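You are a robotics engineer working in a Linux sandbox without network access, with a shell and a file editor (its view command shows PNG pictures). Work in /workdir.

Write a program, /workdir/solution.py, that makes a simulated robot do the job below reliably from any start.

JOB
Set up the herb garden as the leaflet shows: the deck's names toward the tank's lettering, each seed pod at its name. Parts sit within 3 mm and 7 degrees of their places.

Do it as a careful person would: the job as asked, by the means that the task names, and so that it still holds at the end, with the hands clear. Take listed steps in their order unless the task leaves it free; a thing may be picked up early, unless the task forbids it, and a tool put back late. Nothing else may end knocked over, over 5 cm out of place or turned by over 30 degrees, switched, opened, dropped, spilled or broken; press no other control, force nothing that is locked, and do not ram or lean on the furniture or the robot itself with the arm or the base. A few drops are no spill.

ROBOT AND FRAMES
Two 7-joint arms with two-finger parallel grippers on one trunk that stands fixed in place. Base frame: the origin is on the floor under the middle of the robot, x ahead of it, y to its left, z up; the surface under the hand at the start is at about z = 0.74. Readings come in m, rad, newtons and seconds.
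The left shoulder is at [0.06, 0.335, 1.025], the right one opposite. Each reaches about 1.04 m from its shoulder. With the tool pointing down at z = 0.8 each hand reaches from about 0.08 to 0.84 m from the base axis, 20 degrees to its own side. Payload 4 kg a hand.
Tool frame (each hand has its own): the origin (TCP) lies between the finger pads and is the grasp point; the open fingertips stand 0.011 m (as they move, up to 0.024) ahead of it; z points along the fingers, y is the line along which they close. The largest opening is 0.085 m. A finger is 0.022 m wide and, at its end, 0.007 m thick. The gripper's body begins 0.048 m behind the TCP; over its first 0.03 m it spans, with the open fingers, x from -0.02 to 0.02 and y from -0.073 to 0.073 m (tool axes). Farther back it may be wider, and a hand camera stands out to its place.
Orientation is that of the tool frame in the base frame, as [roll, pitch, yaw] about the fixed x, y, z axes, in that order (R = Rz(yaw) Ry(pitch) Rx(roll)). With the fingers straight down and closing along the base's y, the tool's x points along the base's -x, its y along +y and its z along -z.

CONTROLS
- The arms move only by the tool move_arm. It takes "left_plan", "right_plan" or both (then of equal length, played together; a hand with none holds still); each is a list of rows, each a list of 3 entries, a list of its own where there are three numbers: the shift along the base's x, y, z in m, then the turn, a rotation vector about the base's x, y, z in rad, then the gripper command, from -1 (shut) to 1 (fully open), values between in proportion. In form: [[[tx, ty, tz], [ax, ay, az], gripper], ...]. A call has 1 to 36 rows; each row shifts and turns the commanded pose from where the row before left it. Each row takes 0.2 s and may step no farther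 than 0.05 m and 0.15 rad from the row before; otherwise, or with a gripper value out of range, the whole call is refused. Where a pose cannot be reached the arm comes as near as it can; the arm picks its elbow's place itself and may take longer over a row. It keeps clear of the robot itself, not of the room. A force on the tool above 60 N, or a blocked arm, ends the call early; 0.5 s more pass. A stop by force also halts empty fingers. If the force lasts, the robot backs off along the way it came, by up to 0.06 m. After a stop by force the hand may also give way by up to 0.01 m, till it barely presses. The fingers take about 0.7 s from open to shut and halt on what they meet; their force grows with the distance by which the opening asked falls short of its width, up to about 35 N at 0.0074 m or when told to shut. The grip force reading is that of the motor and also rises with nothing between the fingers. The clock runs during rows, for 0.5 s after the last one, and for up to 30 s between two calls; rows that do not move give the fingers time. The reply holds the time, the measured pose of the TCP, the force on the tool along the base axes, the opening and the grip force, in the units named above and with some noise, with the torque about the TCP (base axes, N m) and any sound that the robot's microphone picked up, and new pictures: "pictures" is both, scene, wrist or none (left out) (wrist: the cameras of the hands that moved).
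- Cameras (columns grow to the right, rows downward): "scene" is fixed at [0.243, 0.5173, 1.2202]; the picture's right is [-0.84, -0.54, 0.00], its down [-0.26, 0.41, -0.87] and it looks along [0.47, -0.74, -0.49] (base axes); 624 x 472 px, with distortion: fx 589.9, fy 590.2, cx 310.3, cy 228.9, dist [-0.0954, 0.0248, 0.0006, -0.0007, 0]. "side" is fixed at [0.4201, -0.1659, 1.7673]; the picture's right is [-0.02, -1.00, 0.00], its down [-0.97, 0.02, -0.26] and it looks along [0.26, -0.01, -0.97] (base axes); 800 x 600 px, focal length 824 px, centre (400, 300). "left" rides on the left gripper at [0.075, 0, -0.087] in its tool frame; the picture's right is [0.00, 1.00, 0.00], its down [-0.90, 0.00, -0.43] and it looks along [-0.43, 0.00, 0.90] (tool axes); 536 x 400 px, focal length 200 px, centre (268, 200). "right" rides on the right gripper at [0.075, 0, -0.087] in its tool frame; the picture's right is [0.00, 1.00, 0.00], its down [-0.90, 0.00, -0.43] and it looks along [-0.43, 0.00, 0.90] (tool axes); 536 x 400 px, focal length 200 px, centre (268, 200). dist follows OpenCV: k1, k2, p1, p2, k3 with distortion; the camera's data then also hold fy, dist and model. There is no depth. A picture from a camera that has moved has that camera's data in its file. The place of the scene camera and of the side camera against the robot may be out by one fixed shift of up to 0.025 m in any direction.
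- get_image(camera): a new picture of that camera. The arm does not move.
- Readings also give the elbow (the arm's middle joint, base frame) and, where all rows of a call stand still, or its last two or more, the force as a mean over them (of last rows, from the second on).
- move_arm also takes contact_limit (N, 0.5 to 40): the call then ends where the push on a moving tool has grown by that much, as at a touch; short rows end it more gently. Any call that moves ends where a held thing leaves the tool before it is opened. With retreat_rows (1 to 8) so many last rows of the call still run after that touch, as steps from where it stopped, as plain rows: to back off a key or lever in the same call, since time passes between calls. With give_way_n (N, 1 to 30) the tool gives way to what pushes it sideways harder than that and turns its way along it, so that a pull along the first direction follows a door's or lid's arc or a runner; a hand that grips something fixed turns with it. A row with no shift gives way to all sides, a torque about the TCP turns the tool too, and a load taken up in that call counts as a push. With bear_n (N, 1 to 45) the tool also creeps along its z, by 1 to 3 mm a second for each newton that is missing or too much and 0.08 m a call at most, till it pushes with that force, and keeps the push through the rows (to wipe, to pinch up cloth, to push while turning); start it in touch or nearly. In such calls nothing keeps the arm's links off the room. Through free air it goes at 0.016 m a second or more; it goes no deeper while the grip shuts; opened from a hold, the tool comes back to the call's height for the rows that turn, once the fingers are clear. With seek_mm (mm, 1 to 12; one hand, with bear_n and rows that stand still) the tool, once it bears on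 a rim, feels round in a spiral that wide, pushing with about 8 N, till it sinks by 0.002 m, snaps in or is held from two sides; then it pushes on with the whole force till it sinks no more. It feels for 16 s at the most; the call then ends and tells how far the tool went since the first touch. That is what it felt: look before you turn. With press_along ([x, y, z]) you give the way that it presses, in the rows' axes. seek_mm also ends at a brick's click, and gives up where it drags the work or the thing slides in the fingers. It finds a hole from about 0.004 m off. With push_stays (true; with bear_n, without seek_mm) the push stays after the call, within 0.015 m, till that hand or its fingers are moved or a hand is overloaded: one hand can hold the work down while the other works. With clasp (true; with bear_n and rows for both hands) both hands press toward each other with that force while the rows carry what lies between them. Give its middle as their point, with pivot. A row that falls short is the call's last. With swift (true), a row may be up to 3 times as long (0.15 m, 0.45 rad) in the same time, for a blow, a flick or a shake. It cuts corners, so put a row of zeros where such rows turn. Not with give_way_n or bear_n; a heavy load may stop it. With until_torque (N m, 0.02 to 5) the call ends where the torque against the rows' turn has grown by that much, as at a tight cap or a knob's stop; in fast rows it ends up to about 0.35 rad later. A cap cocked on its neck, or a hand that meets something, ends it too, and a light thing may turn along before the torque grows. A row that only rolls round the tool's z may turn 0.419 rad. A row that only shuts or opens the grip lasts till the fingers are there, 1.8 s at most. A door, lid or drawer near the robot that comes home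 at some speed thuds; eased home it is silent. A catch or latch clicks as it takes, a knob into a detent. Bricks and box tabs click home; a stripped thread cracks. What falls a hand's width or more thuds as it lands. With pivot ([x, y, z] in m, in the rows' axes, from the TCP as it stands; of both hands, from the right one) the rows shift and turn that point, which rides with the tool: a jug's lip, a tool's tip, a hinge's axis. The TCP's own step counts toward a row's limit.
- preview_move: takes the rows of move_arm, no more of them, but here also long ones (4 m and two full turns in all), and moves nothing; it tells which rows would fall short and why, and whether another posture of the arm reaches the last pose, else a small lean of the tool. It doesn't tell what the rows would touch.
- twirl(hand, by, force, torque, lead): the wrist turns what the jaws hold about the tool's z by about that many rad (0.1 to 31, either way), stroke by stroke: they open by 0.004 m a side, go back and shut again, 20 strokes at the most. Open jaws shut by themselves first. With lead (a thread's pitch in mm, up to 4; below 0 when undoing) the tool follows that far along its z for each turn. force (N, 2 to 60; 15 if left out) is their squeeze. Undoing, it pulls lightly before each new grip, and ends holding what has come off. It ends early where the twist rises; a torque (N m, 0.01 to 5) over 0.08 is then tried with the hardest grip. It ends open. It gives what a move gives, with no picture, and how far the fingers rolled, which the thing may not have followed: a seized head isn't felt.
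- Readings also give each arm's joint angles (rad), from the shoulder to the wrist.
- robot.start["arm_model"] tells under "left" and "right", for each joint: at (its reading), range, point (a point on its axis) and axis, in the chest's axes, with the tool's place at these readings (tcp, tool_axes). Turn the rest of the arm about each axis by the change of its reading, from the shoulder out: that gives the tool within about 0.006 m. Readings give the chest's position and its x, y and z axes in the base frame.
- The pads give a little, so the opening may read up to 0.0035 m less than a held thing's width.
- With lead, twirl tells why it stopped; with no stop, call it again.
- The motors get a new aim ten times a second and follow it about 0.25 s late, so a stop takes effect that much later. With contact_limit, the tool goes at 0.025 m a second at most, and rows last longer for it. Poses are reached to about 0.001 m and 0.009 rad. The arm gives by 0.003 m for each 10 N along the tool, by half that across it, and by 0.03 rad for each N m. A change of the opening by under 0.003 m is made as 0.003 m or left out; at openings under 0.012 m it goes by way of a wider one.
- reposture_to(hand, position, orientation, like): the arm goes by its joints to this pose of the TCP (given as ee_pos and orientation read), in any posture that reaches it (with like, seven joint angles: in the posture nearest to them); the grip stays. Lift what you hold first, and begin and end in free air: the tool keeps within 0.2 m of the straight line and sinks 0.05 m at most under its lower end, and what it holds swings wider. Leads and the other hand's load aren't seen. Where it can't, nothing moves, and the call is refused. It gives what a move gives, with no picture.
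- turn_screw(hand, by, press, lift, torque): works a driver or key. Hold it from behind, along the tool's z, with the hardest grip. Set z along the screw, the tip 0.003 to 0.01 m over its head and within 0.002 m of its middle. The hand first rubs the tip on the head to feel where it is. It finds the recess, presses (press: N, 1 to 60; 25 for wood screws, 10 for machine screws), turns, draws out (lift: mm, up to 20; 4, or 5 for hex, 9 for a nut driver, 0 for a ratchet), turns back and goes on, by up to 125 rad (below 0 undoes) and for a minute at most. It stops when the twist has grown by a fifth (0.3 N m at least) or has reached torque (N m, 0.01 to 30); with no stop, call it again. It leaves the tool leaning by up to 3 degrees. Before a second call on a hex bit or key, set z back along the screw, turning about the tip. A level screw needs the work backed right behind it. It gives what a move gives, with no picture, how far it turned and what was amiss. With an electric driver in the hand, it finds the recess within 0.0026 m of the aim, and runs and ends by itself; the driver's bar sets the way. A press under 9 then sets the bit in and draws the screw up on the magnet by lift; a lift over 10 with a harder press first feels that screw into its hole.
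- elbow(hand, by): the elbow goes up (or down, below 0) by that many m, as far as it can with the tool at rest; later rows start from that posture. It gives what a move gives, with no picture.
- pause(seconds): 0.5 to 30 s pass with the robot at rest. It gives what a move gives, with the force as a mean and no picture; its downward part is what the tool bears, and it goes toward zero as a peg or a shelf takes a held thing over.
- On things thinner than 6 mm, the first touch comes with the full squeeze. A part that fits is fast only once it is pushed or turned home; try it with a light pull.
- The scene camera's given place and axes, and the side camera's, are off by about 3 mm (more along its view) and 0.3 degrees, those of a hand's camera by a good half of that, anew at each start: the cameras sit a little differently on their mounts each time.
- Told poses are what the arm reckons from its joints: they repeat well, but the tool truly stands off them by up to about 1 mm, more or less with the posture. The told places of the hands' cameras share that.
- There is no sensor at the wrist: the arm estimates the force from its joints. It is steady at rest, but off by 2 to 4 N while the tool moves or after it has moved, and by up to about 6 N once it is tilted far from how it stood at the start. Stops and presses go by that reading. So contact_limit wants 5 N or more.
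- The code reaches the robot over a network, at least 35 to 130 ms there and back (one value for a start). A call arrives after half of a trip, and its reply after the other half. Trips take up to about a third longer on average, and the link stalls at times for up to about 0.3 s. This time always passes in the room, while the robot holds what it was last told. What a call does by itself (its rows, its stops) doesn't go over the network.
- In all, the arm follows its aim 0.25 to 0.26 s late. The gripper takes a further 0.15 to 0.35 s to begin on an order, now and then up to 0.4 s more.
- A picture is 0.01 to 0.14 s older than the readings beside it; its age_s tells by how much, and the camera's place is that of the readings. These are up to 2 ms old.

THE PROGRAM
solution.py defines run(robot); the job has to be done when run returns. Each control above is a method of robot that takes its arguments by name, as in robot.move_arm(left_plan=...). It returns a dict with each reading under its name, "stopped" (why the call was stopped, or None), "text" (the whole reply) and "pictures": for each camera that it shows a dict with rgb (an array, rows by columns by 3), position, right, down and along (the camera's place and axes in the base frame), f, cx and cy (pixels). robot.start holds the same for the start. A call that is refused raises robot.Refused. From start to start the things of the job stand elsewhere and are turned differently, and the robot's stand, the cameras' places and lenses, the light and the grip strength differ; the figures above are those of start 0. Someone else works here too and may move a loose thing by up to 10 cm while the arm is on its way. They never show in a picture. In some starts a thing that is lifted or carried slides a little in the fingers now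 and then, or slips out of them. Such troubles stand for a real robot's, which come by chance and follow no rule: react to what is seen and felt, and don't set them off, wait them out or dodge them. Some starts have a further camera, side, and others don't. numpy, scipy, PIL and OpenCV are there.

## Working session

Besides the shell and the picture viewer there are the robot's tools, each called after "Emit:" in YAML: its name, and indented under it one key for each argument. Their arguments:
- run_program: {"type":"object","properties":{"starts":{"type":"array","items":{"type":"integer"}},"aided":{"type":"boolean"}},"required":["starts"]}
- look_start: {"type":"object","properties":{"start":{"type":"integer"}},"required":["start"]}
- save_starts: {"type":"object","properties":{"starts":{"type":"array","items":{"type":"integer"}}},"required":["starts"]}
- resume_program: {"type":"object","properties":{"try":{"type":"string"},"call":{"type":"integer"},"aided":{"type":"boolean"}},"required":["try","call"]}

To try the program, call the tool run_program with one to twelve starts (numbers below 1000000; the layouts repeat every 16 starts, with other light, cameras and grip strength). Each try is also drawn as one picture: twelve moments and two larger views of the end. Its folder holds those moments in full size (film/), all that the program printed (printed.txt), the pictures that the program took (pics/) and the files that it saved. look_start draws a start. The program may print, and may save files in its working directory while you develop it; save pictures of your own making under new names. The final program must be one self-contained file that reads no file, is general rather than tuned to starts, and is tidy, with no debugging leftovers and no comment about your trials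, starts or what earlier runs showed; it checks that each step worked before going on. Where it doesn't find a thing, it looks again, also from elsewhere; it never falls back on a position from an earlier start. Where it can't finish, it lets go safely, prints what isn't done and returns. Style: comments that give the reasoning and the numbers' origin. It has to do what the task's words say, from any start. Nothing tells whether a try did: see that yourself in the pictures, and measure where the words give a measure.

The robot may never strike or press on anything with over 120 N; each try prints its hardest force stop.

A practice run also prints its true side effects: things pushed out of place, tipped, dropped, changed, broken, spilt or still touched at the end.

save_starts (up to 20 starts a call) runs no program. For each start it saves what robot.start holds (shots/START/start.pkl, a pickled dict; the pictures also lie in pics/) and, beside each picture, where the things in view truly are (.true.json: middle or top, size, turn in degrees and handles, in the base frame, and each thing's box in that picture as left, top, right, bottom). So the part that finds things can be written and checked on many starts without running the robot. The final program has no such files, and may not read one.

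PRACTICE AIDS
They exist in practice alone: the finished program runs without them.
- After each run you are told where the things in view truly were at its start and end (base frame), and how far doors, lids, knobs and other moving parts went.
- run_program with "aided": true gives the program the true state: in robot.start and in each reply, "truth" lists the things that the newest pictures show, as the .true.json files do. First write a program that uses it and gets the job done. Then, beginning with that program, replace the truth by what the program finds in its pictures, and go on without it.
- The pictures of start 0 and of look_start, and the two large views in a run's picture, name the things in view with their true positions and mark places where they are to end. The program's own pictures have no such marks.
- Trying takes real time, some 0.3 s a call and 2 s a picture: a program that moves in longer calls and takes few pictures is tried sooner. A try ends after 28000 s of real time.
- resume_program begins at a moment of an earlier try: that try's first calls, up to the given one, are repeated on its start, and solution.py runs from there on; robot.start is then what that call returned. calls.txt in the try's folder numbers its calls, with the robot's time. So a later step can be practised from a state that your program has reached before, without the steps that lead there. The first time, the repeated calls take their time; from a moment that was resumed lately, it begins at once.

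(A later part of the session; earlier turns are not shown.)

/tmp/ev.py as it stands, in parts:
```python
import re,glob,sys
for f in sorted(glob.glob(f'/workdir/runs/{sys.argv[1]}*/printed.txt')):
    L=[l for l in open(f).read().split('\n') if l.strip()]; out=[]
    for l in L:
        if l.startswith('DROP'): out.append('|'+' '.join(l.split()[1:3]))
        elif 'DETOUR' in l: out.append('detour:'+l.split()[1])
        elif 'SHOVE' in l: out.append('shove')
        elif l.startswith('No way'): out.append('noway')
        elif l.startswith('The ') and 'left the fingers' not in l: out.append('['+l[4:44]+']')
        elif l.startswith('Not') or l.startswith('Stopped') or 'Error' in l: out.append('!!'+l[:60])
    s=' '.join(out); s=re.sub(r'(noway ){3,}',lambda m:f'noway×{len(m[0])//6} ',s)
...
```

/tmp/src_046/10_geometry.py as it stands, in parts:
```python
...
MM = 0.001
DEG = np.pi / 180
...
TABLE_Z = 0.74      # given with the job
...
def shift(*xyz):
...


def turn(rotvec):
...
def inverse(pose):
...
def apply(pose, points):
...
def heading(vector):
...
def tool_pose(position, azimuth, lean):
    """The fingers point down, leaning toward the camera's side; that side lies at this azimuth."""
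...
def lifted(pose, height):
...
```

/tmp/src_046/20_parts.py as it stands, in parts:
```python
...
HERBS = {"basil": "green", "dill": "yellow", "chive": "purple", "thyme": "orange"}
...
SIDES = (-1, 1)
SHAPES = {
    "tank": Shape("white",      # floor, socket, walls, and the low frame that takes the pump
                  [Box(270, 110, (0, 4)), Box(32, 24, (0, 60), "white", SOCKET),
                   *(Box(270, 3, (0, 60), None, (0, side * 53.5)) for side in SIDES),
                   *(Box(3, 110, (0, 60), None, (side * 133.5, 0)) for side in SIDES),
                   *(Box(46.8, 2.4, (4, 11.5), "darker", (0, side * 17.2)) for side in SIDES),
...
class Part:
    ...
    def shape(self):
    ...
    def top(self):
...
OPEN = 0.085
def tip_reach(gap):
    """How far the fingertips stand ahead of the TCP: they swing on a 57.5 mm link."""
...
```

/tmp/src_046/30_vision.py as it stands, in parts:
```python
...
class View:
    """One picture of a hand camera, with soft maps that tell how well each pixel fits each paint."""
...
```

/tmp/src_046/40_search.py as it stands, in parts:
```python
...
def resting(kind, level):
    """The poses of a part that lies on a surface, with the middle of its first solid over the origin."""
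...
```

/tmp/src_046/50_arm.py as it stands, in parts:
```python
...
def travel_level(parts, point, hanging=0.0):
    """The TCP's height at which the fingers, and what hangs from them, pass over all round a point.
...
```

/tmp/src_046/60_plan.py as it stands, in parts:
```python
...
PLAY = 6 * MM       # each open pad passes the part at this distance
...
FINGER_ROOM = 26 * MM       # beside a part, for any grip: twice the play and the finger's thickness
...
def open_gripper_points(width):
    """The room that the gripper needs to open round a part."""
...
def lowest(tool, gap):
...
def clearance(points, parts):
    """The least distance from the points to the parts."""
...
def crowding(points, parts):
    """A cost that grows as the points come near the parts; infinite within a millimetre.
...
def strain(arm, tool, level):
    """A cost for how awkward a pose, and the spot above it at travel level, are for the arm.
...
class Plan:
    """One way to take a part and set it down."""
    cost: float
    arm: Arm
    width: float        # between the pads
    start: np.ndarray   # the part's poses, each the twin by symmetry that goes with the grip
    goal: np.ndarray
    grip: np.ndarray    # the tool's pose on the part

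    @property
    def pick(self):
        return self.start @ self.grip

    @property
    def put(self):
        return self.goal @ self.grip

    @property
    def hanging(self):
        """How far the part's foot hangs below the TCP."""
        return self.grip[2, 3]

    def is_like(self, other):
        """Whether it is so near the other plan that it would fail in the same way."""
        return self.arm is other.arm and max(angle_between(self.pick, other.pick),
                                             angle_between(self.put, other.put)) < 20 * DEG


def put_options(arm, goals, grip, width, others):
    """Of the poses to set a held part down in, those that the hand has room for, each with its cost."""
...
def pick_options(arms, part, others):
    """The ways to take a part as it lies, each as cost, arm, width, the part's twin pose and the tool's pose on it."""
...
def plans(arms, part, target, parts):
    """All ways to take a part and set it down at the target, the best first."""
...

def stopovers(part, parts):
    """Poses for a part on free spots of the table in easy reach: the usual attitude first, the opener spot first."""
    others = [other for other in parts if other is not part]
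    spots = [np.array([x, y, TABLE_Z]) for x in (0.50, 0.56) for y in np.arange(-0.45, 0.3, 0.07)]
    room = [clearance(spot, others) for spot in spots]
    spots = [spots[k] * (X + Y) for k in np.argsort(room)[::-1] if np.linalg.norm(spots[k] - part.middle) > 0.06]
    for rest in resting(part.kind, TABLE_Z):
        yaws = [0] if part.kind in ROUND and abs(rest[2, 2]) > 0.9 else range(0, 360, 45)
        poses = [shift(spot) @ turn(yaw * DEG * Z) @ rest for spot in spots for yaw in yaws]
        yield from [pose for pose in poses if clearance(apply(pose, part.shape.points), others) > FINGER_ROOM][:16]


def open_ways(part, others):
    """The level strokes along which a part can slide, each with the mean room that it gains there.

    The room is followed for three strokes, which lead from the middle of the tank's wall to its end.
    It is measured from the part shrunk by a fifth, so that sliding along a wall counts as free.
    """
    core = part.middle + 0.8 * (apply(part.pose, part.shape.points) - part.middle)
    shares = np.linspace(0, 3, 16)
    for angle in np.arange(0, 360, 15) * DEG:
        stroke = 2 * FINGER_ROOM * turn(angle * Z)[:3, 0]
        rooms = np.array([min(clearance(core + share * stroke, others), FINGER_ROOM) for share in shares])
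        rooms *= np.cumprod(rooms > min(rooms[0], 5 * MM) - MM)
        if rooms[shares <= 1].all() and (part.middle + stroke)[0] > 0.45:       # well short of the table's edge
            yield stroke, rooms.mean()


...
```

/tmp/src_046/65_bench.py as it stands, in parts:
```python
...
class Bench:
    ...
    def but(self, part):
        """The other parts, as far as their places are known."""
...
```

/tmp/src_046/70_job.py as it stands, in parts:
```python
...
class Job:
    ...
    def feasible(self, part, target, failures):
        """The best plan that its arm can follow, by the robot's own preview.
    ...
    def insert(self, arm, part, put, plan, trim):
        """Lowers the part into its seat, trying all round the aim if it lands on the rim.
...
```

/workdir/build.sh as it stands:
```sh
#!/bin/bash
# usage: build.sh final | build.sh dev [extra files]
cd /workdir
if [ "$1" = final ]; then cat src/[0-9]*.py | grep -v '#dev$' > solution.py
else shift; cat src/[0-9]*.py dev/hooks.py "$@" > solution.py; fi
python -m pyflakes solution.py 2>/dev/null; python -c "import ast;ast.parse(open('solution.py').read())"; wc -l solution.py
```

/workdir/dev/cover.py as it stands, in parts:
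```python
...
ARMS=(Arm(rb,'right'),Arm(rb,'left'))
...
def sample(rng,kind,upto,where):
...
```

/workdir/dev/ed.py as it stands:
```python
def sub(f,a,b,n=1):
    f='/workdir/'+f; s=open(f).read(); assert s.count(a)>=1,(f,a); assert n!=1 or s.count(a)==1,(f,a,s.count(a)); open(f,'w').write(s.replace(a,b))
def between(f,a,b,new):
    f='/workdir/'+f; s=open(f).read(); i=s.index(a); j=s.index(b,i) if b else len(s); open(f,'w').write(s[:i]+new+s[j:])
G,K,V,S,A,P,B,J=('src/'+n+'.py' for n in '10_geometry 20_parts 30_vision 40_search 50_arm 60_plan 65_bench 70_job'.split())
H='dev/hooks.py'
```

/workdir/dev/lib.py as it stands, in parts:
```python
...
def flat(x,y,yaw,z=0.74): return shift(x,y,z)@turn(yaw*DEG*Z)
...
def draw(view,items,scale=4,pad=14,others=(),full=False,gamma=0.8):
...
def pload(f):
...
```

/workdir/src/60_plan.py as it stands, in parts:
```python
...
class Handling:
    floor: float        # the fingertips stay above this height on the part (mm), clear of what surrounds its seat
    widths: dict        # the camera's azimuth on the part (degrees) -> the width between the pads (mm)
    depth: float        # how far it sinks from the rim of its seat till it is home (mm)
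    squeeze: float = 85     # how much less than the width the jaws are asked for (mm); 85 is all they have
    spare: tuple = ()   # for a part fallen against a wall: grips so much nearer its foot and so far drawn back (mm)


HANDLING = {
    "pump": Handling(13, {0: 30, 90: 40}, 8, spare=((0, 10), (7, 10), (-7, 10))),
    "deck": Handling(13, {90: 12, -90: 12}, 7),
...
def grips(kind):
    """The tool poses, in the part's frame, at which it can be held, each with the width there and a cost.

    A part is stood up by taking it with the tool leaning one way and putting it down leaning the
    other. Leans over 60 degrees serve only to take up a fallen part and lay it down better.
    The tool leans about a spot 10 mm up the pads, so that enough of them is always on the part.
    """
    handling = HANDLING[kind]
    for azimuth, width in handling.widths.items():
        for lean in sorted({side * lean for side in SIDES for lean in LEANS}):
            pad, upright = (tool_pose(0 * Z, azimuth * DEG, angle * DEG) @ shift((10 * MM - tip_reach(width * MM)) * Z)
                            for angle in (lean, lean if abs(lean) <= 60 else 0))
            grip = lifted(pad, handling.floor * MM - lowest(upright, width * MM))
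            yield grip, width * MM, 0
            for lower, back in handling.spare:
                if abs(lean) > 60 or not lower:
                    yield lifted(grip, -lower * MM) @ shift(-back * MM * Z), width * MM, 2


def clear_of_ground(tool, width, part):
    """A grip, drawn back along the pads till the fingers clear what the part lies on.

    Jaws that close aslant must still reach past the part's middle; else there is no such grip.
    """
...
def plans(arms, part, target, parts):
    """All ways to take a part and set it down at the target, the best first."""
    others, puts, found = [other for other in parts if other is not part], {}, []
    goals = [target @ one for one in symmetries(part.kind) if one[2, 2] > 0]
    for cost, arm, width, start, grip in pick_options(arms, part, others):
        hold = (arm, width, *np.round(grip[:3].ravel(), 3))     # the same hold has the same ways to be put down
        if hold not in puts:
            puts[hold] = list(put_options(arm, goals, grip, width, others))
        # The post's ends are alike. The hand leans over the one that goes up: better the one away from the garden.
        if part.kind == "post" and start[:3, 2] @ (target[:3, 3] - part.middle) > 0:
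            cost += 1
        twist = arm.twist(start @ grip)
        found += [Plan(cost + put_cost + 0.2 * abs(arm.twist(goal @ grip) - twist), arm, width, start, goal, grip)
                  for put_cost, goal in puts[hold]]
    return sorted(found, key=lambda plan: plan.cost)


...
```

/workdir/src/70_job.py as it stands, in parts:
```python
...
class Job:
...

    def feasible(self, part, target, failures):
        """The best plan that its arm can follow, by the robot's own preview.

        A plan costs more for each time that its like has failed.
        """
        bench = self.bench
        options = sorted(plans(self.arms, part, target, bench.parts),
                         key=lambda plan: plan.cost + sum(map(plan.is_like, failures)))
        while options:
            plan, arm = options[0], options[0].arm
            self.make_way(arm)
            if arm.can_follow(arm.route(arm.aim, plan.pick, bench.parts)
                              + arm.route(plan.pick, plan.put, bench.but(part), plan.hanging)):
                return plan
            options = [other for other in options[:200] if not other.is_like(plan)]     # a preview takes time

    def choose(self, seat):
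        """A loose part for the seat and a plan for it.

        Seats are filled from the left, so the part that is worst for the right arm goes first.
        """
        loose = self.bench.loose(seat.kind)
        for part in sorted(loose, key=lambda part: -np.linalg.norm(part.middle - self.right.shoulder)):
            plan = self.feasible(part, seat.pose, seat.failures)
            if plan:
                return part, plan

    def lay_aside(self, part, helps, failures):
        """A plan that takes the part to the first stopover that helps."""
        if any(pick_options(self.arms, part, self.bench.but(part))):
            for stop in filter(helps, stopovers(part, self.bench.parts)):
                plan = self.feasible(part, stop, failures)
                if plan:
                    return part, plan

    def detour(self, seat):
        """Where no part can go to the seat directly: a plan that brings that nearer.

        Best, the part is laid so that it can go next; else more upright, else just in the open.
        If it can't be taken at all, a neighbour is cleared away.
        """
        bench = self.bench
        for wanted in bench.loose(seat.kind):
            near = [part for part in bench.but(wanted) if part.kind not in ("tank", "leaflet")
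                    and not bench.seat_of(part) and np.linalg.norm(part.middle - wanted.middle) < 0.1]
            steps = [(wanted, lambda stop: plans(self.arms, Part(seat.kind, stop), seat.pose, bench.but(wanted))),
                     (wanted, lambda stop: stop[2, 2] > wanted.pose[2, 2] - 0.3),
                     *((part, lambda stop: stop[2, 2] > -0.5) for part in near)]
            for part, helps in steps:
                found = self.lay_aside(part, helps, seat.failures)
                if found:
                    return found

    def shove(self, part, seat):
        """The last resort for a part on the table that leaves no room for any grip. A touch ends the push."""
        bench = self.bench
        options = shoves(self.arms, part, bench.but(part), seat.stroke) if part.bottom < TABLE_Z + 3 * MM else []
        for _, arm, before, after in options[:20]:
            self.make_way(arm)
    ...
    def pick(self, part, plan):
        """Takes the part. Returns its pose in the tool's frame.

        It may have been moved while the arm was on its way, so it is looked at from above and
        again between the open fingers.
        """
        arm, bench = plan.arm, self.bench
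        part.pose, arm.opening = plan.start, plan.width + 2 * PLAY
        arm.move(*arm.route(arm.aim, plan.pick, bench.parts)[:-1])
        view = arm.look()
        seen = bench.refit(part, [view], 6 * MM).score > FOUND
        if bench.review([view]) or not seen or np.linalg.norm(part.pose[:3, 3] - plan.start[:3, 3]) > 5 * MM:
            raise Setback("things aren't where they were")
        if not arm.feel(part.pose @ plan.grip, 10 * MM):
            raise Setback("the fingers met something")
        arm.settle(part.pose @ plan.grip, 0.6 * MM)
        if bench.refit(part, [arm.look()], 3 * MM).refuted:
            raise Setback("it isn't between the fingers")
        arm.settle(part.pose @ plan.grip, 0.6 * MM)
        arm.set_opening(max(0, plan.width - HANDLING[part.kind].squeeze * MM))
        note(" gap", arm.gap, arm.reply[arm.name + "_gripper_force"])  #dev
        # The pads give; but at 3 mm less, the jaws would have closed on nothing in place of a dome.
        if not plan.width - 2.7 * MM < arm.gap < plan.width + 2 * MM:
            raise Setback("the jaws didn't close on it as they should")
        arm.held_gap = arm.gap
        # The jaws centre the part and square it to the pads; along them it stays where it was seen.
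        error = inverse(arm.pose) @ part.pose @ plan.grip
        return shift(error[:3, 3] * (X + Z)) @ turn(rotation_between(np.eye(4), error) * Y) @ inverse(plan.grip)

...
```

```bash
cd /workdir && python3 - <<'E'
import sys; sys.path.insert(0,'dev')
from ed import *
sub(P,'''    spare: tuple = ()   # for a part fallen against a wall: grips so much nearer its foot and so far drawn back (mm)
''','''    spare: tuple = ()   # for a part fallen against a wall: grips so much nearer its foot and so far drawn back (mm)
    length: float = 0   # if it can also be taken by its two ends, the width between those (mm)
''')
sub(P,'spare=((0, 10), (7, 10), (-7, 10))),','spare=((0, 10), (7, 10), (-7, 10)), length=45),')
sub(P,'''                    yield lifted(grip, -lower * MM) @ shift(-back * MM * Z), width * MM, 2
''','''                    yield lifted(grip, -lower * MM) @ shift(-back * MM * Z), width * MM, 2
    # Lying along a wall, a part leaves the fingers room only at its ends; the tips reach 5 mm past its axis.
    length = handling.length * MM
    for azimuth, side in product(range(0, 180, 10), SIDES) if length else ():
        across = turn(azimuth * DEG * Z) @ turn(side * np.pi / 2 * X)
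        yield lifted(across, length / 2) @ shift((5 * MM - tip_reach(length)) * Z), length, 3
''')
E
cat > dev/cover2.py <<'E'
from cover import *
def cov(kind,upto,where,n,seed=0):
    rng=np.random.default_rng(seed); C=collections.defaultdict(collections.Counter); bad=[]
    for _ in range(n):
        seats,parts,p,k=sample(rng,kind,upto,where)
        r='grip' if any(pick_options(ARMS,p,parts)) else 'NONE'
        C[k][r]+=1
        if r=='NONE':
            L=inverse(parts[0].pose)@p.pose
            bad.append((int(k),(apply(inverse(parts[0].pose),p.middle)*1000).round()[:2].tolist(),round(heading(L[:3,0] if k==0 else L[:3,2])/DEG)))
    print(kind,upto,where,{int(k):dict(v) for k,v in sorted(C.items())},flush=True)
    for b in sorted(bad): print(b)
if __name__=='__main__':
    for a in sys.argv[1:]:
        kind,upto,where,n=a.split(':'); cov(kind,int(upto),where,int(n))
E
cd dev; time python3 cover2.py pump:1:tank:120
```

```text
pump 1 tank {0: {'NONE': 8, 'grip': 22}, 1: {'grip': 17, 'NONE': 8}, 2: {'grip': 31, 'NONE': 3}, 3: {'grip': 21, 'NONE': 10}}
(0, [-110.0, -1.0], 67)
(0, [-110.0, 9.0], -155)
(0, [-109.0, -24.0], 35)
(0, [-107.0, 14.0], 53)
(0, [-84.0, -20.0], -141)
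(0, [-56.0, -25.0], -138)
(0, [-37.0, 32.0], -57)
(0, [74.0, 28.0], 41)
(1, [-114.0, -2.0], -99)
(1, [-111.0, 12.0], -85)
(1, [-87.0, -25.0], 3)
(1, [-79.0, -18.0], 154)
(1, [55.0, 36.0], 39)
(1, [56.0, -33.0], -52)
(1, [92.0, 27.0], 105)
(1, [97.0, 32.0], 139)
(2, [-84.0, -33.0], -18)
(2, [-28.0, -40.0], -164)
(2, [79.0, 30.0], -174)
(3, [-96.0, 21.0], -21)
(3, [-92.0, 35.0], -12)
(3, [-66.0, 29.0], -162)
(3, [-38.0, -29.0], -11)
(3, [-10.0, -37.0], -178)
(3, [-4.0, 29.0], -16)
(3, [48.0, 34.0], -175)
(3, [55.0, -21.0], 157)
(3, [104.0, -28.0], -22)
(3, [112.0, -25.0], -39)
real	0m9.463s
user	0m8.615s
sys	0m0.121s
```

```bash
cd /workdir && cp /tmp/src_046/60_plan.py src/60_plan.py && python3 - <<'E'
import sys; sys.path.insert(0,'dev')
from ed import *
sub(P,'''    grip: np.ndarray    # the tool's pose on the part
''','''    grip: np.ndarray    # the tool's pose on the part
    give: float = 2.7 * MM      # the jaws may end this far under the width; at 3 mm they would have missed a dome
''')
between(P,'def stopovers(part, parts):','    for rest in resting(part.kind, TABLE_Z):','''def open_spots(part, others):
    """Other spots of the table in easy reach, as level shifts from the origin, the opener ones first."""
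    spots = [np.array([x, y, 0]) for x in (0.50, 0.56) for y in np.arange(-0.45, 0.3, 0.07)]
    return sorted((spot for spot in spots if np.linalg.norm((spot - part.middle)[:2]) > 0.06),
                  key=lambda spot: -clearance(spot + TABLE_Z * Z, others))


def stopovers(part, parts):
    """Poses for a part on free spots of the table: the usual attitude first, the opener spot first."""
    others = [other for other in parts if other is not part]
    spots = open_spots(part, others)
''')
sub(P,'def open_ways(part, others):','''def pinches(arms, part, others):
    """Plans to take a small part anyhow and set it down in the open just as it lies.

    Against a wall the fingers have room only along it, however the part is turned; it comes square
    to the pads as they shut. They stand up to 5 mm aside, and take hold 14 or 24 mm below its top.
    """
    level, found = travel_level(others, part.middle), []
    goals = [shift((spot - part.middle)[:2], TABLE_Z - part.bottom) @ part.pose for spot in open_spots(part, others)]
    goals = [goal for goal in goals if clearance(apply(goal, part.shape.points), others) > FINGER_ROOM][:6]
    for azimuth, lean in product(range(0, 360, 10), range(-30, 31, 15)) if goals else ():
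        tool = tool_pose(part.middle, azimuth * DEG, lean * DEG)
        across = np.hstack([apply(inverse(tool) @ part.pose, solid.edges.point)[:, 1] + side * solid.fillet
                            for solid in part.shape.solids for side in SIDES])
        width = round(np.ptp(across), 3)
        for arm, aside, deep in product(arms, (-5, 0, 5), (14, 24)) if width + 2 * PLAY < OPEN else ():
            pick = tool @ shift(aside * MM, across.min() + width / 2, 10 * MM - tip_reach(width))
            pick = lifted(pick, max(part.top - deep * MM, part.bottom + 2 * MM) - lowest(pick, width))
            cost = strain(arm, pick, level) + (abs(aside) - deep / 2) / 5 + width / (10 * MM)
            if cost < np.inf and crowding(body := apply(pick, open_gripper_points(width)), others) < np.inf:
                grip, cost = inverse(part.pose) @ pick, cost + crowding(body, others)
                found += [Plan(cost + put_cost, arm, width, part.pose, goal, grip, width - 15 * MM)
                          for put_cost, goal in put_options(arm, goals, grip, width, others)]
    return found


def open_ways(part, others):''')
E
sed -i "s/r='grip' if any(pick_options(ARMS,p,parts)) else 'NONE'/r='grip' if any(pick_options(ARMS,p,parts)) else 'pinch' if pinches(ARMS,p,parts) else 'NONE'/" dev/cover2.py
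cd dev; time python3 cover2.py pump:1:tank:120; python3 --version
```

```text
pump 1 tank {0: {'pinch': 7, 'grip': 22, 'NONE': 1}, 1: {'grip': 15, 'pinch': 7, 'NONE': 3}, 2: {'grip': 27, 'pinch': 7}, 3: {'grip': 21, 'pinch': 8, 'NONE': 2}}
(0, [-109.0, -24.0], 35)
(1, [-87.0, -25.0], 3)
(1, [92.0, 27.0], 105)
(1, [97.0, 32.0], 139)
(3, [104.0, -28.0], -22)
(3, [112.0, -25.0], -39)
Python 3.13.15
real	1m4.073s
user	1m2.774s
sys	0m0.137s
```

```bash
cd /workdir && python3 - <<'E'
import sys; sys.path.insert(0,'dev')
from ed import *
between(P,'def pinches(arms, part, others):','def open_ways(part, others):','''def pinches(arms, part, others):
    """Plans to take a small, stiff part anyhow and set it down in the open just as it lies.

    Against a wall the fingers have room only along it, however the part is turned; it comes square
    to the pads as they shut. They may stand 5 mm aside, and take as little as 10 mm of its body.
    """
    level, found = travel_level(others, part.middle), []
    goals = [shift((spot - part.middle)[:2], TABLE_Z - part.bottom) @ part.pose for spot in open_spots(part, others)]
    goals = [goal for goal in goals if clearance(apply(goal, part.shape.points), others) > FINGER_ROOM][:6]
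    skins = [(apply(part.pose, solid.edges.point), solid.fillet) for solid in part.shape.solids]
    top = skins[0][0][:, 2].max() + skins[0][1]
    for azimuth, lean in product(range(0, 360, 10), range(-30, 31, 15)) if goals else ():
        tool = tool_pose(part.middle, azimuth * DEG, lean * DEG)
        across = np.hstack([(edges - part.middle) @ tool[:3, 1] + side * fillet
                            for edges, fillet in skins for side in SIDES])
        width = round(np.ptp(across), 3)
        for aside, deep in product((-5, 0, 5), (10, 17, 24)) if width + 2 * PLAY < OPEN else ():
            pick = tool @ shift(aside * MM, across.min() + width / 2, 10 * MM - tip_reach(width))
            pick = lifted(pick, max(top - deep * MM, part.bottom + 2 * MM) - lowest(pick, width))
            grip = inverse(part.pose) @ pick
            # A narrow width means that it has little to turn.
            awkward = crowding(apply(pick, open_gripper_points(width)), others) + (abs(aside) - deep + width / MM) / 5
            for arm in arms if awkward < np.inf else ():
                cost = awkward + strain(arm, pick, level)
                found += [Plan(cost + put_cost, arm, width, part.pose, goal, grip, give=width - 15 * MM)
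                          for put_cost, goal in put_options(arm, goals, grip, width, others) if cost < np.inf]
    return found


''')
sub(P,'''    """All ways to take a part and set it down at the target, the best first."""''','''    """All ways to take a part and set it down at the target."""''')
sub(P,'''    return sorted(found, key=lambda plan: plan.cost)
''','''    return found
''')
sub(J,'''    def feasible(self, part, target, failures):
        """The best plan that its arm can follow, by the robot's own preview.
''','''    def feasible(self, part, options, failures):
        """The best of the plans that its arm can follow, by the robot's own preview.
''')
sub(J,'''        options = sorted(plans(self.arms, part, target, bench.parts),
                         key=lambda plan: plan.cost + sum(map(plan.is_like, failures)))
''','''        options = sorted(options, key=lambda plan: plan.cost + sum(map(plan.is_like, failures)))
''')
sub(J,'plan = self.feasible(part, seat.pose, seat.failures)','plan = self.feasible(part, plans(self.arms, part, seat.pose, self.bench.parts), seat.failures)')
sub(J,'plan = self.feasible(part, stop, failures)','plan = self.feasible(part, plans(self.arms, part, stop, self.bench.parts), failures)')
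sub(J,'''        If it can't be taken at all, a neighbour is cleared away.
''','''        If it can't be taken properly, a neighbour is cleared away, or it is pinched anyhow.
''')
sub(J,'''                if found:
                    return found

    def shove''','''                if found:
                    return found
            if wanted.kind in ("pump", "basket", *HERBS):
                plan = self.feasible(wanted, pinches(self.arms, wanted, bench.but(wanted)), seat.failures)
                if plan:
                    return wanted, plan

    def shove''')
sub(J,'''        # The pads give; but at 3 mm less, the jaws would have closed on nothing in place of a dome.
        if not plan.width - 2.7 * MM < arm.gap''','''        if not plan.width - plan.give < arm.gap''')
sub(P,'''    give: float = 2.7 * MM      # the jaws may end this far under the width; at 3 mm they would have missed a dome
''','''    give: float = 2.7 * MM      # the pads give; but jaws that end 3 mm under a dome's width have missed it
''')
E
cd dev; time python3 cover2.py pump:1:tank:120; cd ..; ./build.sh dev; grep -n "" runs/046_start610/calls.txt | sed -n '95,135p' | cut -c1-150
```

```text
pump 1 tank {0: {'pinch': 7, 'grip': 22, 'NONE': 1}, 1: {'grip': 15, 'pinch': 9, 'NONE': 1}, 2: {'grip': 27, 'pinch': 7}, 3: {'grip': 21, 'pinch': 8, 'NONE': 2}}
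(0, [-109.0, -24.0], 35)
(1, [97.0, 32.0], 139)
(3, [104.0, -28.0], -22)
(3, [112.0, -25.0], -39)
1929 solution.py
95:95 214.3 s move_arm
96:96 215.2 s move_arm
97:97 217.4 s preview_move
98:98 220.6 s move_arm
99:99 221.4 s move_arm
100:100 225.5 s move_arm
101:101 226.4 s move_arm
102:102 227.2 s move_arm
103:103 228.1 s move_arm
104:104 228.9 s move_arm
105:105 230.0 s move_arm
106:106 231.8 s move_arm
107:107 233.5 s move_arm
108:108 241.3 s move_arm
109:109 242.9 s move_arm
110:110 243.8 s move_arm
111:111 244.7 s move_arm
112:112 246.1 s move_arm
113:113 248.2 s move_arm
114:114 249.2 s move_arm
115:115 254.4 s move_arm
116:116 254.6 s preview_move
117:117 260.6 s move_arm
118:118 261.4 s move_arm
119:119 261.6 s preview_move
120:120 264.2 s move_arm
121:121 265.0 s move_arm
122:122 265.2 s preview_move
123:123 271.0 s move_arm
124:124 271.8 s move_arm
125:125 302.0 s preview_move
126:126 308.6 s move_arm
127:127 309.4 s move_arm
128:128 309.6 s preview_move
129:129 313.8 s move_arm
130:130 314.6 s move_arm
131:131 314.8 s preview_move
132:132 317.4 s move_arm
133:133 318.2 s move_arm
134:134 348.4 s preview_move
135:135 354.2 s move_arm
real	1m43.973s
user	1m43.733s
sys	0m0.132s
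```

Emit:
resume_program:
  try: "046_start610"
  call: 115
  aided: true

```text
start 610: the program ran to its end; ended at 1758 s after 924 calls; force stops 0; side effects: none; picture: runs/047_start610/film.png
truly, at the start (base frame, m): garden tank middle [0.698, -0.124, 0.77], turned -88.0 degrees; water pump middle [0.538, 0.049, 0.763], turned -111.0 degrees; planting deck middle [0.527, -0.14, 0.754], turned -93.0 degrees; grow basket middle [0.666, 0.053, 0.759], turned -113.0 degrees; basil pod middle [0.529, -0.459, 0.764], turned -69.0 degrees; grow dome middle [0.606, -0.337, 0.758], turned -61.0 degrees; grow basket middle [0.67, 0.149, 0.759], turned -64.0 degrees; dill pod middle [0.533, -0.337, 0.764], turned -85.0 degrees; grow dome middle [0.611, -0.447, 0.758], turned -100.0 degrees; grow basket middle [0.784, 0.053, 0.759], turned -72.0 degrees; chive pod middle [0.484, -0.338, 0.764], turned -73.0 degrees; grow dome middle [0.683, -0.354, 0.758], turned -118.0 degrees; grow basket middle [0.817, 0.123, 0.759], turned -126.0 degrees; thyme pod middle [0.547, -0.388, 0.764], turned -97.0 degrees; grow dome middle [0.764, -0.47, 0.758], turned -97.0 degrees; lamp post middle [0.61, 0.111, 0.747], turned 4.0 degrees
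truly, at the end (base frame, m): garden tank middle [0.699, -0.126, 0.77], turned -88.0 degrees; water pump middle [0.685, -0.126, 0.767], turned -88.0 degrees; planting deck middle [0.686, -0.127, 0.807], turned -88.0 degrees; grow basket middle [0.697, -0.224, 0.795], turned -127.0 degrees; basil pod middle [0.689, -0.029, 0.804], turned -33.0 degrees; grow dome middle [0.697, -0.224, 0.822], turned -60.0 degrees; grow basket middle [0.695, -0.166, 0.795], turned -17.0 degrees; dill pod middle [0.691, -0.087, 0.804], turned -39.0 degrees; grow dome middle [0.695, -0.166, 0.822], turned -68.0 degrees; grow basket middle [0.691, -0.086, 0.795], turned -103.0 degrees; chive pod middle [0.695, -0.166, 0.804], turned -60.0 degrees; grow dome middle [0.691, -0.086, 0.822], turned -85.0 degrees; grow basket middle [0.689, -0.029, 0.795], turned -177.0 degrees; thyme pod middle [0.697, -0.225, 0.804], turned -81.0 degrees; grow dome middle [0.689, -0.029, 0.822], turned -65.0 degrees; lamp post middle [0.754, -0.124, 0.845], turned -88.0 degrees
ue True
 search hood m0.87 n515 seated [753.5 -122.5 901.0 | 1.8 -0.2 -87.3]
The garden is set up.
```

```bash
cd /workdir && python3 dev/ev.py 047; grep -v '^ search\|^$' runs/047_start610/printed.txt | sed -n '1,45p' | cut -c1-220
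```

```text
start610 detour:pump [pump: the garden isn't where it was.] [pump: it doesn't go in.] [pump: it doesn't go in.] [pump: the garden isn't where it was.] [dome: it isn't between the fingers.] [post: things aren't where they were.] [garden is set up.]
posture right 258.2 [-0.539, 0.199, -0.419, 1.742, 0.089, 1.22, 0.099] None [-0.1 -0.4 0. ][-0.2 0.1 0.1]
posture left 264.8 [-0.513, 0.199, -0.384, 1.742, 0.08, 1.222, 0.113] None [ 0.2 0.1 -0.2][ 0.  0.2 -0.3]
  (v000)  (v001)  (v002)  (v003)  (v004)  (v005)  (v006)  (v007)  (v008)  (v009)  (v010)mount right [0.6 -1.4 -2.5 | -0.2 0.1 -0.2] 0.96 3 <[0.4 0.7 0.5] yaw -92.9/-93 tilt 0.0/0 z 0.74>
  (v011)  (v012)  (v013)mount left [2.3 1.1 -4.6 | 0.0 -0.1 -0.0] 0.97 3 <[-0.9 -0.2 0.5] yaw -93.1/-93 tilt 0.0/0 z 0.74>
['basil', 'dill', 'chive', 'thyme'] leaflet 0.76465964 [845.1 -206.0 744.5 | -29.0 0.0 -98.8]
  (v014)  (v015)  (v016) search tank m0.86 n255  <[0.9 1.4 0. ] yaw -87.7/-88 tilt 0.0/0 z 0.74>
== pump DETOUR right cost 6.0 az 0 lean -0 tw -32 st 0.637 -> az 0 lean -0 tw -60 st 0.638 381.1
  (v017) refit pump m0.80 n74 [ 0.5 -0.5 -0. ][-0.  0.  0.1] <[0.8 1.1 0.9] yaw 3.8/-176 tilt 90.3/90 z 0.744>
  (v018) refit pump m0.44 n74 [ 0.8 -0.2 0. ][-0.  0. -0.9] <[1.2 1. 0.9] yaw 2.8/-176 tilt 90.3/90 z 0.744>
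 gap 0.0459 31.9
  (v019)  (v020)  (v021) search pump m0.88 n67  <[-0.1 0.1 0. ] yaw -0.7/180 tilt 90.0/90 z 0.74>
== pump  right cost 6.9 az 89 lean 52 tw 29 st 0.479 -> az 182 lean -38 tw 148 st 0.473 462.1
  (v022) refit pump m0.81 n70 [0.8 0.8 0. ][-0. -0.  0.6] <[1. 0.9 0. ] yaw -0.0/180 tilt 90.0/90 z 0.74>
  (v023) refit pump m0.66 n70 [-0.2 0.4 0. ][-0.  0. -0.5] <[0.6 1.4 0. ] yaw -0.5/180 tilt 90.0/90 z 0.74>
 gap 0.0401 31.5
  (v024) held pump m0.76 n46 [-0.1 -0.1 -0.7][ 0.  0.7 -0. ] <[1.4 0.8 0.4] yaw 92.4/-88 tilt 0.7/0 z 0.827> was <[ 1.5 0.8 -0.2] yaw 92.3/-88 tilt 0.0/0 z 0.827>
 refit tank m0.87 n178 [ 2.6 -0.6 0. ][-0. 0. 0.] <[3.5 0.8 0. ] yaw -87.7/-88 tilt 0.0/0 z 0.74>
  (v025) held pump m0.65 n30 [-0.1 -0. -0.6][ 0.  0.6 -0. ] <[1.5 0.4 0.3] yaw 92.4/-88 tilt 0.6/0 z 0.759> was <[ 1.6 0.4 -0.3] yaw 92.4/-88 tilt 0.0/0 z 0.759>
 refit tank m0.22 n122 [0.8 0.7 0. ][ 0. -0. -0.1] <[4.3 1.5 0. ] yaw -87.8/-88 tilt 0.0/0 z 0.74>
The pump: the garden isn't where it was.
 SETBACK <[ 1.6 0.4 -0.3] yaw 92.4/-88 tilt 0.0/0 z 0.759>
  (v026)  (v027)  (v028) refit tank m0.72 n50 [-1.5 -1.2 -0. ][ 0.  0. -0.2] <[ 2. -0.5 0. ] yaw -87.9/-88 tilt 0.0/0 z 0.74>
== pump  left cost 6.9 az 90 lean 52 tw 134 st 0.654 -> az 182 lean -38 tw -126 st 0.633 530.1
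  (v029) refit pump m0.86 n70 [-0.4 -0.3 0. ][-0. -0. -0.1] <[-1.1 0.4 0. ] yaw 0.0/180 tilt 90.0/90 z 0.74>
  (v030) refit pump m0.69 n70 [0.2 0.6 0. ][-0. -0. -0.2] <[-1. 1. 0.] yaw -0.2/180 tilt 90.0/90 z 0.74>
 gap 0.0401 31.6
  (v031) held pump m0.71 n48 [ 2.1 -0.  0.3][-0.  0.7 0. ] <[-2.6 -0.3 0.3] yaw 92.4/-88 tilt 1.0/1 z 0.822> was <[-1.3 -0.2 1.8] yaw 92.4/-88 tilt 0.4/1 z 0.822>
 refit tank m0.95 n180 [-0.5 0.7 0. ][0. 0. 0.] <[1.5 0.2 0. ] yaw -87.9/-88 tilt 0.0/0 z 0.74>
  (v032) held pump m0.38 n30 [-1.  0. -0.5][-0.  0.1 0. ] <[ 0.8 -0.2 14. ] yaw 92.2/-88 tilt 0.3/0 z 0.746> was SLIDE tool [ 8.2  0.2 10.1] tilt 0.2/0
 refit tank m0.59 n122 [0.8 0.4 0. ][-0. -0. -0.] <[2.3 0.6 0. ] yaw -87.9/-88 tilt 0.0/0 z 0.74>
   ! left 581.1 TOUCH5 []
   ! left 583.5 TOUCH5 []
 down 0 short 0 [-0.4 -1.1 13.6][-0. -0.4 0.1] <[ 1.6 1.1 -0.7] yaw 92.1/-88 tilt 0.0/0 z 0.744>
   ! left 590.4 TOUCH6 []
 down 1 short 0 [-0.7 0.5 13.9][ 0.2 -0.1 -0.1] <[ 1.6 -0.9 -0.7] yaw 92.1/-88 tilt 0.0/1 z 0.744>
   ! left 597.6 TOUCH6 []
 down 2 short 0 [ 0.3 -1. 13.5][ 0.1 -0.6 0.2] <[ 0.6 1.1 -0.7] yaw 92.1/-88 tilt 0.0/0 z 0.744>
   ! left 605.3 TOUCH6 []
 down 3 short 0 [ 0.9 1. 13.8][-0.1 -0.1 0. ] <[ 0.6 -0.9 -0.7] yaw 92.1/-88 tilt 0.0/1 z 0.744>
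   ! left 612.3 TOUCH5 []
 down 4 short 0 [-2.2 -0.7 13.8][ 0.1 0.3 -0.1] <[ 3.6 0.1 -0.7] yaw 92.1/-88 tilt 0.0/1 z 0.744>
   ! left 619.4 TOUCH6 []
 down 5 short 0 [ 1.4 -2.1 13.5][-0.1 -0.4 -0. ] <[-0.4 2.1 -0.7] yaw 92.1/-88 tilt 0.0/0 z 0.744>
   ! left 626.6 TOUCH6 []
 down 6 short 0 [-0.6 2.8 13.9][ 0.2 0.1 -0. ] <[ 1.6 -2.9 -0.7] yaw 92.1/-88 tilt 0.0/1 z 0.744>
```

```bash
cd /workdir && grep -v '^ search\|^$\|^ down [1-9]\|TOUCH' runs/047_start610/printed.txt | sed -n '32,75p' | cut -c1-220; grep -h -o 'held [a-z]* .*SLIDE.*' runs/04[0-7]*/printed.txt | sed 's/held \([a-z]*\) \(m[0-9.]* n[0-9]*\).*SLIDE/\1 \2/' | sort | head -70
```

```text
The pump: it doesn't go in.
 SETBACK <[ 0.3 2.7 15. ] yaw 92.2/-88 tilt 0.2/0 z 0.744>
  (v033)  (v034)  (v035) refit tank m0.70 n53 [-0.2 -3.9 -0. ][0. 0. 0.3] <[ 1.1 -1.2 0. ] yaw -87.6/-88 tilt 0.0/0 z 0.74>
== pump  left cost 6.9 az 90 lean 52 tw 132 st 0.642 -> az 182 lean -38 tw -126 st 0.636 728.7
  (v036) refit pump m0.92 n70 [-0.3 -0.3 0. ][-0. -0.  0.2] <[-1.1 -0.  0. ] yaw 0.1/180 tilt 90.0/90 z 0.74>
  (v037) refit pump m0.69 n70 [0.2 0.5 0. ][-0. -0. -0.1] <[-0.9 0.5 0. ] yaw -0.1/180 tilt 90.0/90 z 0.74>
 gap 0.0401 31.7
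  (v038) held pump m0.62 n48 [ 3.3 -0.  2.4][0. 2.1 0. ] <[-1.9 -0.2 0.4] yaw 92.4/-88 tilt 1.9/1 z 0.821> was SLIDE tool [1.4 0.1 4.4] tilt 0.4/1
 refit tank m0.94 n180 [-0.5 0.9 -0. ][ 0. 0. -0.] <[ 0.6 -0.3 0. ] yaw -87.6/-88 tilt 0.0/0 z 0.74>
  (v039) held pump m0.40 n30 [-2.8 -0. -1.2][-0. -0.2 0. ] <[-0.5 -0.5 7.1] yaw 92.4/-87 tilt 0.4/1 z 0.754> was SLIDE tool [1.2 0.5 4.6] tilt 0.3/1
 refit tank m0.54 n122 [-0.3 0.2 -0. ][ 0. 0. -0.] <[ 0.4 -0.1 0. ] yaw -87.6/-88 tilt 0.0/0 z 0.74>
 down 0 short 0 [-0.3 -1.2 11.4][-0.3 -0.3 -0. ] <[-1.  1.4 -7.4] yaw 92.4/-87 tilt 0.2/1 z 0.751>
The pump: it doesn't go in.
 SETBACK <[-0.9 1.4 7.4] yaw 92.4/-87 tilt 0.3/1 z 0.751>
  (v040)  (v041)  (v042) refit tank m0.58 n53 [ 0.8 -1.6 0. ][0. 0. 0.1] <[ 1.1 -1.6 0. ] yaw -87.6/-88 tilt 0.0/0 z 0.74>
== pump  right cost 7.0 az 90 lean 52 tw 29 st 0.489 -> az 182 lean -38 tw 149 st 0.472 860.3
  (v043) refit pump m0.90 n70 [1.5 0.9 0. ][-0. -0.  0.4] <[1.2 1. 0. ] yaw 0.5/180 tilt 90.0/90 z 0.74>
  (v044) refit pump m0.65 n70 [-0.5 0.5 0. ][-0. -0. -0.6] <[0.4 1.5 0. ] yaw -0.1/180 tilt 90.0/90 z 0.74>
 gap 0.0401 31.5
  (v045) held pump m0.79 n46 [ 0.1 -0. -0.9][ 0.  0.9 -0. ] <[0.7 0.3 0.2] yaw 92.6/-87 tilt 1.0/1 z 0.828> was <[ 1.  0.3 -0.4] yaw 92.6/-87 tilt 0.4/1 z 0.828>
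 refit tank m0.90 n177 [1.8 1.9 0. ][-0.  0.  0.1] <[3. 0.3 0. ] yaw -87.4/-88 tilt 0.0/0 z 0.74>
  (v046) held pump m0.74 n30 [ 0.1 0.1 -1. ][-0.  1.1 -0. ] <[1.6 1.1 0.4] yaw 92.6/-87 tilt 0.8/0 z 0.759> was <[ 1.9 1. -0.3] yaw 92.6/-87 tilt 0.3/0 z 0.759>
 refit tank m0.21 n121 [ 0.9 -0.  0. ][-0.  0. -0.1] <[3.8 0.3 0. ] yaw -87.5/-88 tilt 0.0/0 z 0.74>
The pump: the garden isn't where it was.
 SETBACK <[ 1.9 1. -0.3] yaw 92.6/-87 tilt 0.3/0 z 0.759>
  (v047)  (v048)  (v049) refit tank m0.70 n48 [-1.7 -1.7 -0. ][ 0.  0. -0.1] <[ 1.3 -1.4 0. ] yaw -87.6/-88 tilt 0.0/0 z 0.74>
== pump  left cost 6.9 az 91 lean 52 tw 133 st 0.640 -> az 182 lean -38 tw -126 st 0.637 927.1
  (v050) refit pump m0.94 n70 [-0.3 -0.3 0. ][-0. -0. 0.] <[-0.8 0.4 0. ] yaw 0.7/-180 tilt 90.0/90 z 0.74>
  (v051) refit pump m0.57 n70 [0.5 0.6 0. ][-0.  0. -0.3] <[-0.5 1.  0. ] yaw 0.4/-180 tilt 90.0/90 z 0.74>
 gap 0.0401 31.4
  (v052) held pump m0.74 n46 [-0.2 -0. -1.1][0. 0.2 0. ] <[-1.2 -0.3 -0.5] yaw 92.1/-88 tilt 0.2/0 z 0.824> was <[-0.7 -0.3 -1.5] yaw 92.1/-88 tilt 0.1/0 z 0.824>
 refit tank m0.88 n180 [-0.6 1.4 -0. ][-0.  0. -0.1] <[ 0.7 -0.1 0. ] yaw -87.6/-88 tilt 0.0/0 z 0.74>
  (v053) held pump m0.50 n30 [-3.4 0.1 -1.5][-0. -0.2 -0. ] <[ 0.7 -0.1 2.7] yaw 92.6/-87 tilt 0.2/0 z 0.759> was <[-1. -0.2 -0.6] yaw 92.6/-87 tilt 0.1/0 z 0.759>
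 refit tank m0.56 n122 [0.8 0.7 0. ][-0. -0. -0.] <[1.5 0.6 0. ] yaw -87.7/-88 tilt 0.0/0 z 0.74>
 down 0 short 0 [-2.9 -0.5 -0.8][0. 0.1 0.2] <[2.6 0.1 0. ] yaw 92.3/-87 tilt 0.2/0 z 0.744>
  (v054) refit pump m0.54 n50 [-2.7 -0.3 -0. ][ 0.  0. -0.1] <[-0.3 -0.3 -0.5] yaw 92.2/-88 tilt 0.0/0 z 0.744>
== deck  right cost 0.2 az 357 lean -0 tw -41 st 0.511 -> az 2 lean -0 tw -31 st 0.673 986.5
  (v055) refit deck m0.80 n430 [ 1.  0.9 -0. ][0. 0. 0.2] <[0.1 0.8 0.5] yaw -92.9/-93 tilt 0.0/0 z 0.74>
  (v056) refit deck m0.87 n351 [0.2 0.1 0. ][ 0. -0. 0.] <[0.2 0.8 0.5] yaw -92.9/-93 tilt 0.0/0 z 0.74>
 gap 0.0119 32.1
  (v057) held deck m0.54 n372 [-0.4 -0.2 0.1][ 0.1 -0. -0.1] <[0.6 0.3 0.2] yaw -87.0/-87 tilt 0.4/0 z 0.829> was <[1. 0.2 0.3] yaw -87.0/-87 tilt 0.2/0 z 0.829>
 refit tank m0.90 n78 [-0.9 -0.2 0. ][ 0. -0.  0.3] <[0.6 0.5 0. ] yaw -87.4/-88 tilt 0.0/0 z 0.74>
  (v058) held deck m0.51 n372 [-0.3 -0.1 -0. ][ 0.1 -0.1 -0.1] <[0.1 0.5 0.9] yaw -87.1/-87 tilt 0.1/0 z 0.807> was <[0.4 0.5 0.9] yaw -87.2/-87 tilt 0.2/0 z 0.807>
 refit tank m0.81 n76 [ 0. -0. 0.][ 0. -0. 0.] <[0.6 0.5 0. ] yaw -87.3/-88 tilt 0.0/0 z 0.74>
basil m0.85 n54 tool [ 1.  -1.3  3.3] tilt 0.2/0
basil m0.86 n67 tool [-0.1  0.4 -0.2] tilt 0.3/3
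basil m0.86 n68 tool [-0.  -0.   0.2] tilt 0.4/3
basil m0.94 n54 tool [ 0.2 -2.   2.8] tilt 0.1/0
basket m0.83 n59 tool [-0.8 -0.7 -2.5] tilt 0.1/2
chive m0.66 n54 tool [ 1.6  0.6 -0.4] tilt 0.1/3
chive m0.88 n52 tool [ 1.2  0.5 -1.2] tilt 0.4/3
dill m0.68 n52 tool [-0.1  0.7  0.2] tilt 0.2/3
dill m0.81 n49 tool [-1.2  0.5  0.3] tilt 0.3/3
dill m0.88 n56 tool [-0.8  0.1  2.6] tilt 0.2/0
dill m0.88 n69 tool [-0.4 -0.7 -0.3] tilt 0.2/3
dome m0.48 n22 tool [  4.6   0.  -13.1] tilt 0.1/14
dome m0.59 n22 tool [11.4  1.  -9.9] tilt 0.1/28
dome m0.86 n23 tool [-2.   0.2  2.9] tilt 0.1/3
dome m0.94 n23 tool [-1.9  0.1  2.8] tilt 0.1/3
post m0.92 n52 tool [ 1.4 -2.  -1. ] tilt 0.3/0
pump m0.38 n30 tool [ 8.2  0.2 10.1] tilt 0.2/0
pump m0.40 n30 tool [1.2 0.5 4.6] tilt 0.3/1
pump m0.62 n48 tool [1.4 0.1 4.4] tilt 0.4/1
pump m0.78 n46 tool [-1.9  0.   2.5] tilt 0.5/3
thyme m0.70 n57 tool [-1.6  1.3  1.8] tilt 0.3/0
thyme m0.86 n65 tool [ 0.9 -0.2 -0.2] tilt 0.1/3
thyme m0.90 n65 tool [ 1.  -0.7  0.5] tilt 0.3/3
thyme m0.95 n60 tool [-0.9  0.8  2.3] tilt 0.4/0
```

```bash
cd /workdir && grep -A45 'v039' runs/047_start610/printed.txt | grep -v TOUCH | cut -c1-160 | head -24; cat > /tmp/d1.py <<'E'
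import sys; sys.path.insert(0,'/workdir/dev')
from lib import *
run='/workdir/runs/047_start610'
ims=[]
for k,mt in((25,[0.6,-1.4,-2.5]),(46,[0.6,-1.4,-2.5]),(53,[2.3,1.1,-4.6]),(39,[2.3,1.1,-4.6])):
    d=pload(f'{run}/v{k:03d}.pkl')
    print(d.keys())
    v=View(d,d['gap'],shift(np.array(mt)*MM),d.get('gains',np.ones(3)))
    tank=flat(0.6865,-0.1265,-87.7)
    ims.append(draw(v,[(SHAPES['tank'],tank)],scale=2,full=True))
cv2.imwrite('/tmp/m.png',np.vstack([np.hstack(ims[:2]),np.hstack(ims[2:])]))
E
python3 /tmp/d1.py
```

```text
  (v039) held pump m0.40 n30 [-2.8 -0. -1.2][-0. -0.2 0. ] <[-0.5 -0.5 7.1] yaw 92.4/-87 tilt 0.4/1 z 0.754> was SLIDE tool [1.2 0.5 4.6] tilt 0.3/1
 refit tank m0.54 n122 [-0.3 0.2 -0. ][ 0. 0. -0.] <[ 0.4 -0.1 0. ] yaw -87.6/-88 tilt 0.0/0 z 0.74>
 down 0 short 0 [-0.3 -1.2 11.4][-0.3 -0.3 -0. ] <[-1.  1.4 -7.4] yaw 92.4/-87 tilt 0.2/1 z 0.751>
 down 1 short 0 [-1.2 0.3 4.8][-0.1 0.1 -0. ] <[-0. -0.6 -0.4] yaw 92.4/-88 tilt 0.2/1 z 0.744>
 down 2 short 0 [-0.3 -1.4 11.3][ 0.2 -0.1 0. ] <[-1.  1.4 -7.4] yaw 92.4/-87 tilt 0.2/1 z 0.751>
The pump: it doesn't go in.
 SETBACK <[-0.9 1.4 7.4] yaw 92.4/-87 tilt 0.3/1 z 0.751>
  (v040)  (v041)  (v042) refit tank m0.58 n53 [ 0.8 -1.6 0. ][0. 0. 0.1] <[ 1.1 -1.6 0. ] yaw -87.6/-88 tilt 0.0/0 z 0.74>
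 search tank m0.58 n53 seated <[ 1.1 -1.6 0. ] yaw -87.6/-88 tilt 0.0/0 z 0.74>
 search pump m0.79 n66  <[-0.5 0.1 0. ] yaw 0.1/180 tilt 90.0/90 z 0.74>
== pump  right cost 7.0 az 90 lean 52 tw 29 st 0.489 -> az 182 lean -38 tw 149 st 0.472 860.3
  (v043) refit pump m0.90 n70 [1.5 0.9 0. ][-0. -0.  0.4] <[1.2 1. 0. ] yaw 0.5/180 tilt 90.0/90 z 0.74>
  (v044) refit pump m0.65 n70 [-0.5 0.5 0. ][-0. -0. -0.6] <[0.4 1.5 0. ] yaw -0.1/180 tilt 90.0/90 z 0.74>
 gap 0.0401 31.5
  (v045) held pump m0.79 n46 [ 0.1 -0. -0.9][ 0.  0.9 -0. ] <[0.7 0.3 0.2] yaw 92.6/-87 tilt 1.0/1 z 0.828> was <[ 1.  0.3 -0.4] yaw 92.6/-87 tilt 0.4/1 z 0.828
 refit tank m0.90 n177 [1.8 1.9 0. ][-0.  0.  0.1] <[3. 0.3 0. ] yaw -87.4/-88 tilt 0.0/0 z 0.74>
  (v046) held pump m0.74 n30 [ 0.1 0.1 -1. ][-0.  1.1 -0. ] <[1.6 1.1 0.4] yaw 92.6/-87 tilt 0.8/0 z 0.759> was <[ 1.9 1. -0.3] yaw 92.6/-87 tilt 0.3/0 z 0.759>
 refit tank m0.21 n121 [ 0.9 -0.  0. ][-0.  0. -0.1] <[3.8 0.3 0. ] yaw -87.5/-88 tilt 0.0/0 z 0.74>
The pump: the garden isn't where it was.
 SETBACK <[ 1.9 1. -0.3] yaw 92.6/-87 tilt 0.3/0 z 0.759>
  (v047)  (v048)  (v049) refit tank m0.70 n48 [-1.7 -1.7 -0. ][ 0.  0. -0.1] <[ 1.3 -1.4 0. ] yaw -87.6/-88 tilt 0.0/0 z 0.74>
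 search tank m0.70 n48 seated <[ 1.3 -1.4 0. ] yaw -87.6/-88 tilt 0.0/0 z 0.74>
 search pump m0.85 n66  <[-0.6 0.7 0. ] yaw 0.7/-180 tilt 90.0/90 z 0.74>
== pump  left cost 6.9 az 91 lean 52 tw 133 st 0.640 -> az 182 lean -38 tw -126 st 0.637 927.1
dict_keys(['position', 'right', 'down', 'along', 'f', 'cx', 'cy', 'age_s', 'rgb', 'tool', 'gap', 'hand', 'truth', 'tag', 'mount', 'gains', 'held', 'time', 'parts', 'lost', 'seats'])
dict_keys(['position', 'right', 'down', 'along', 'f', 'cx', 'cy', 'age_s', 'rgb', 'tool', 'gap', 'hand', 'truth', 'tag', 'mount', 'gains', 'held', 'time', 'parts', 'lost', 'seats'])
dict_keys(['position', 'right', 'down', 'along', 'f', 'cx', 'cy', 'age_s', 'rgb', 'tool', 'gap', 'hand', 'truth', 'tag', 'mount', 'gains', 'held', 'time', 'parts', 'lost', 'seats'])
dict_keys(['position', 'right', 'down', 'along', 'f', 'cx', 'cy', 'age_s', 'rgb', 'tool', 'gap', 'hand', 'truth', 'tag', 'mount', 'gains', 'held', 'time', 'parts', 'lost', 'seats'])
```

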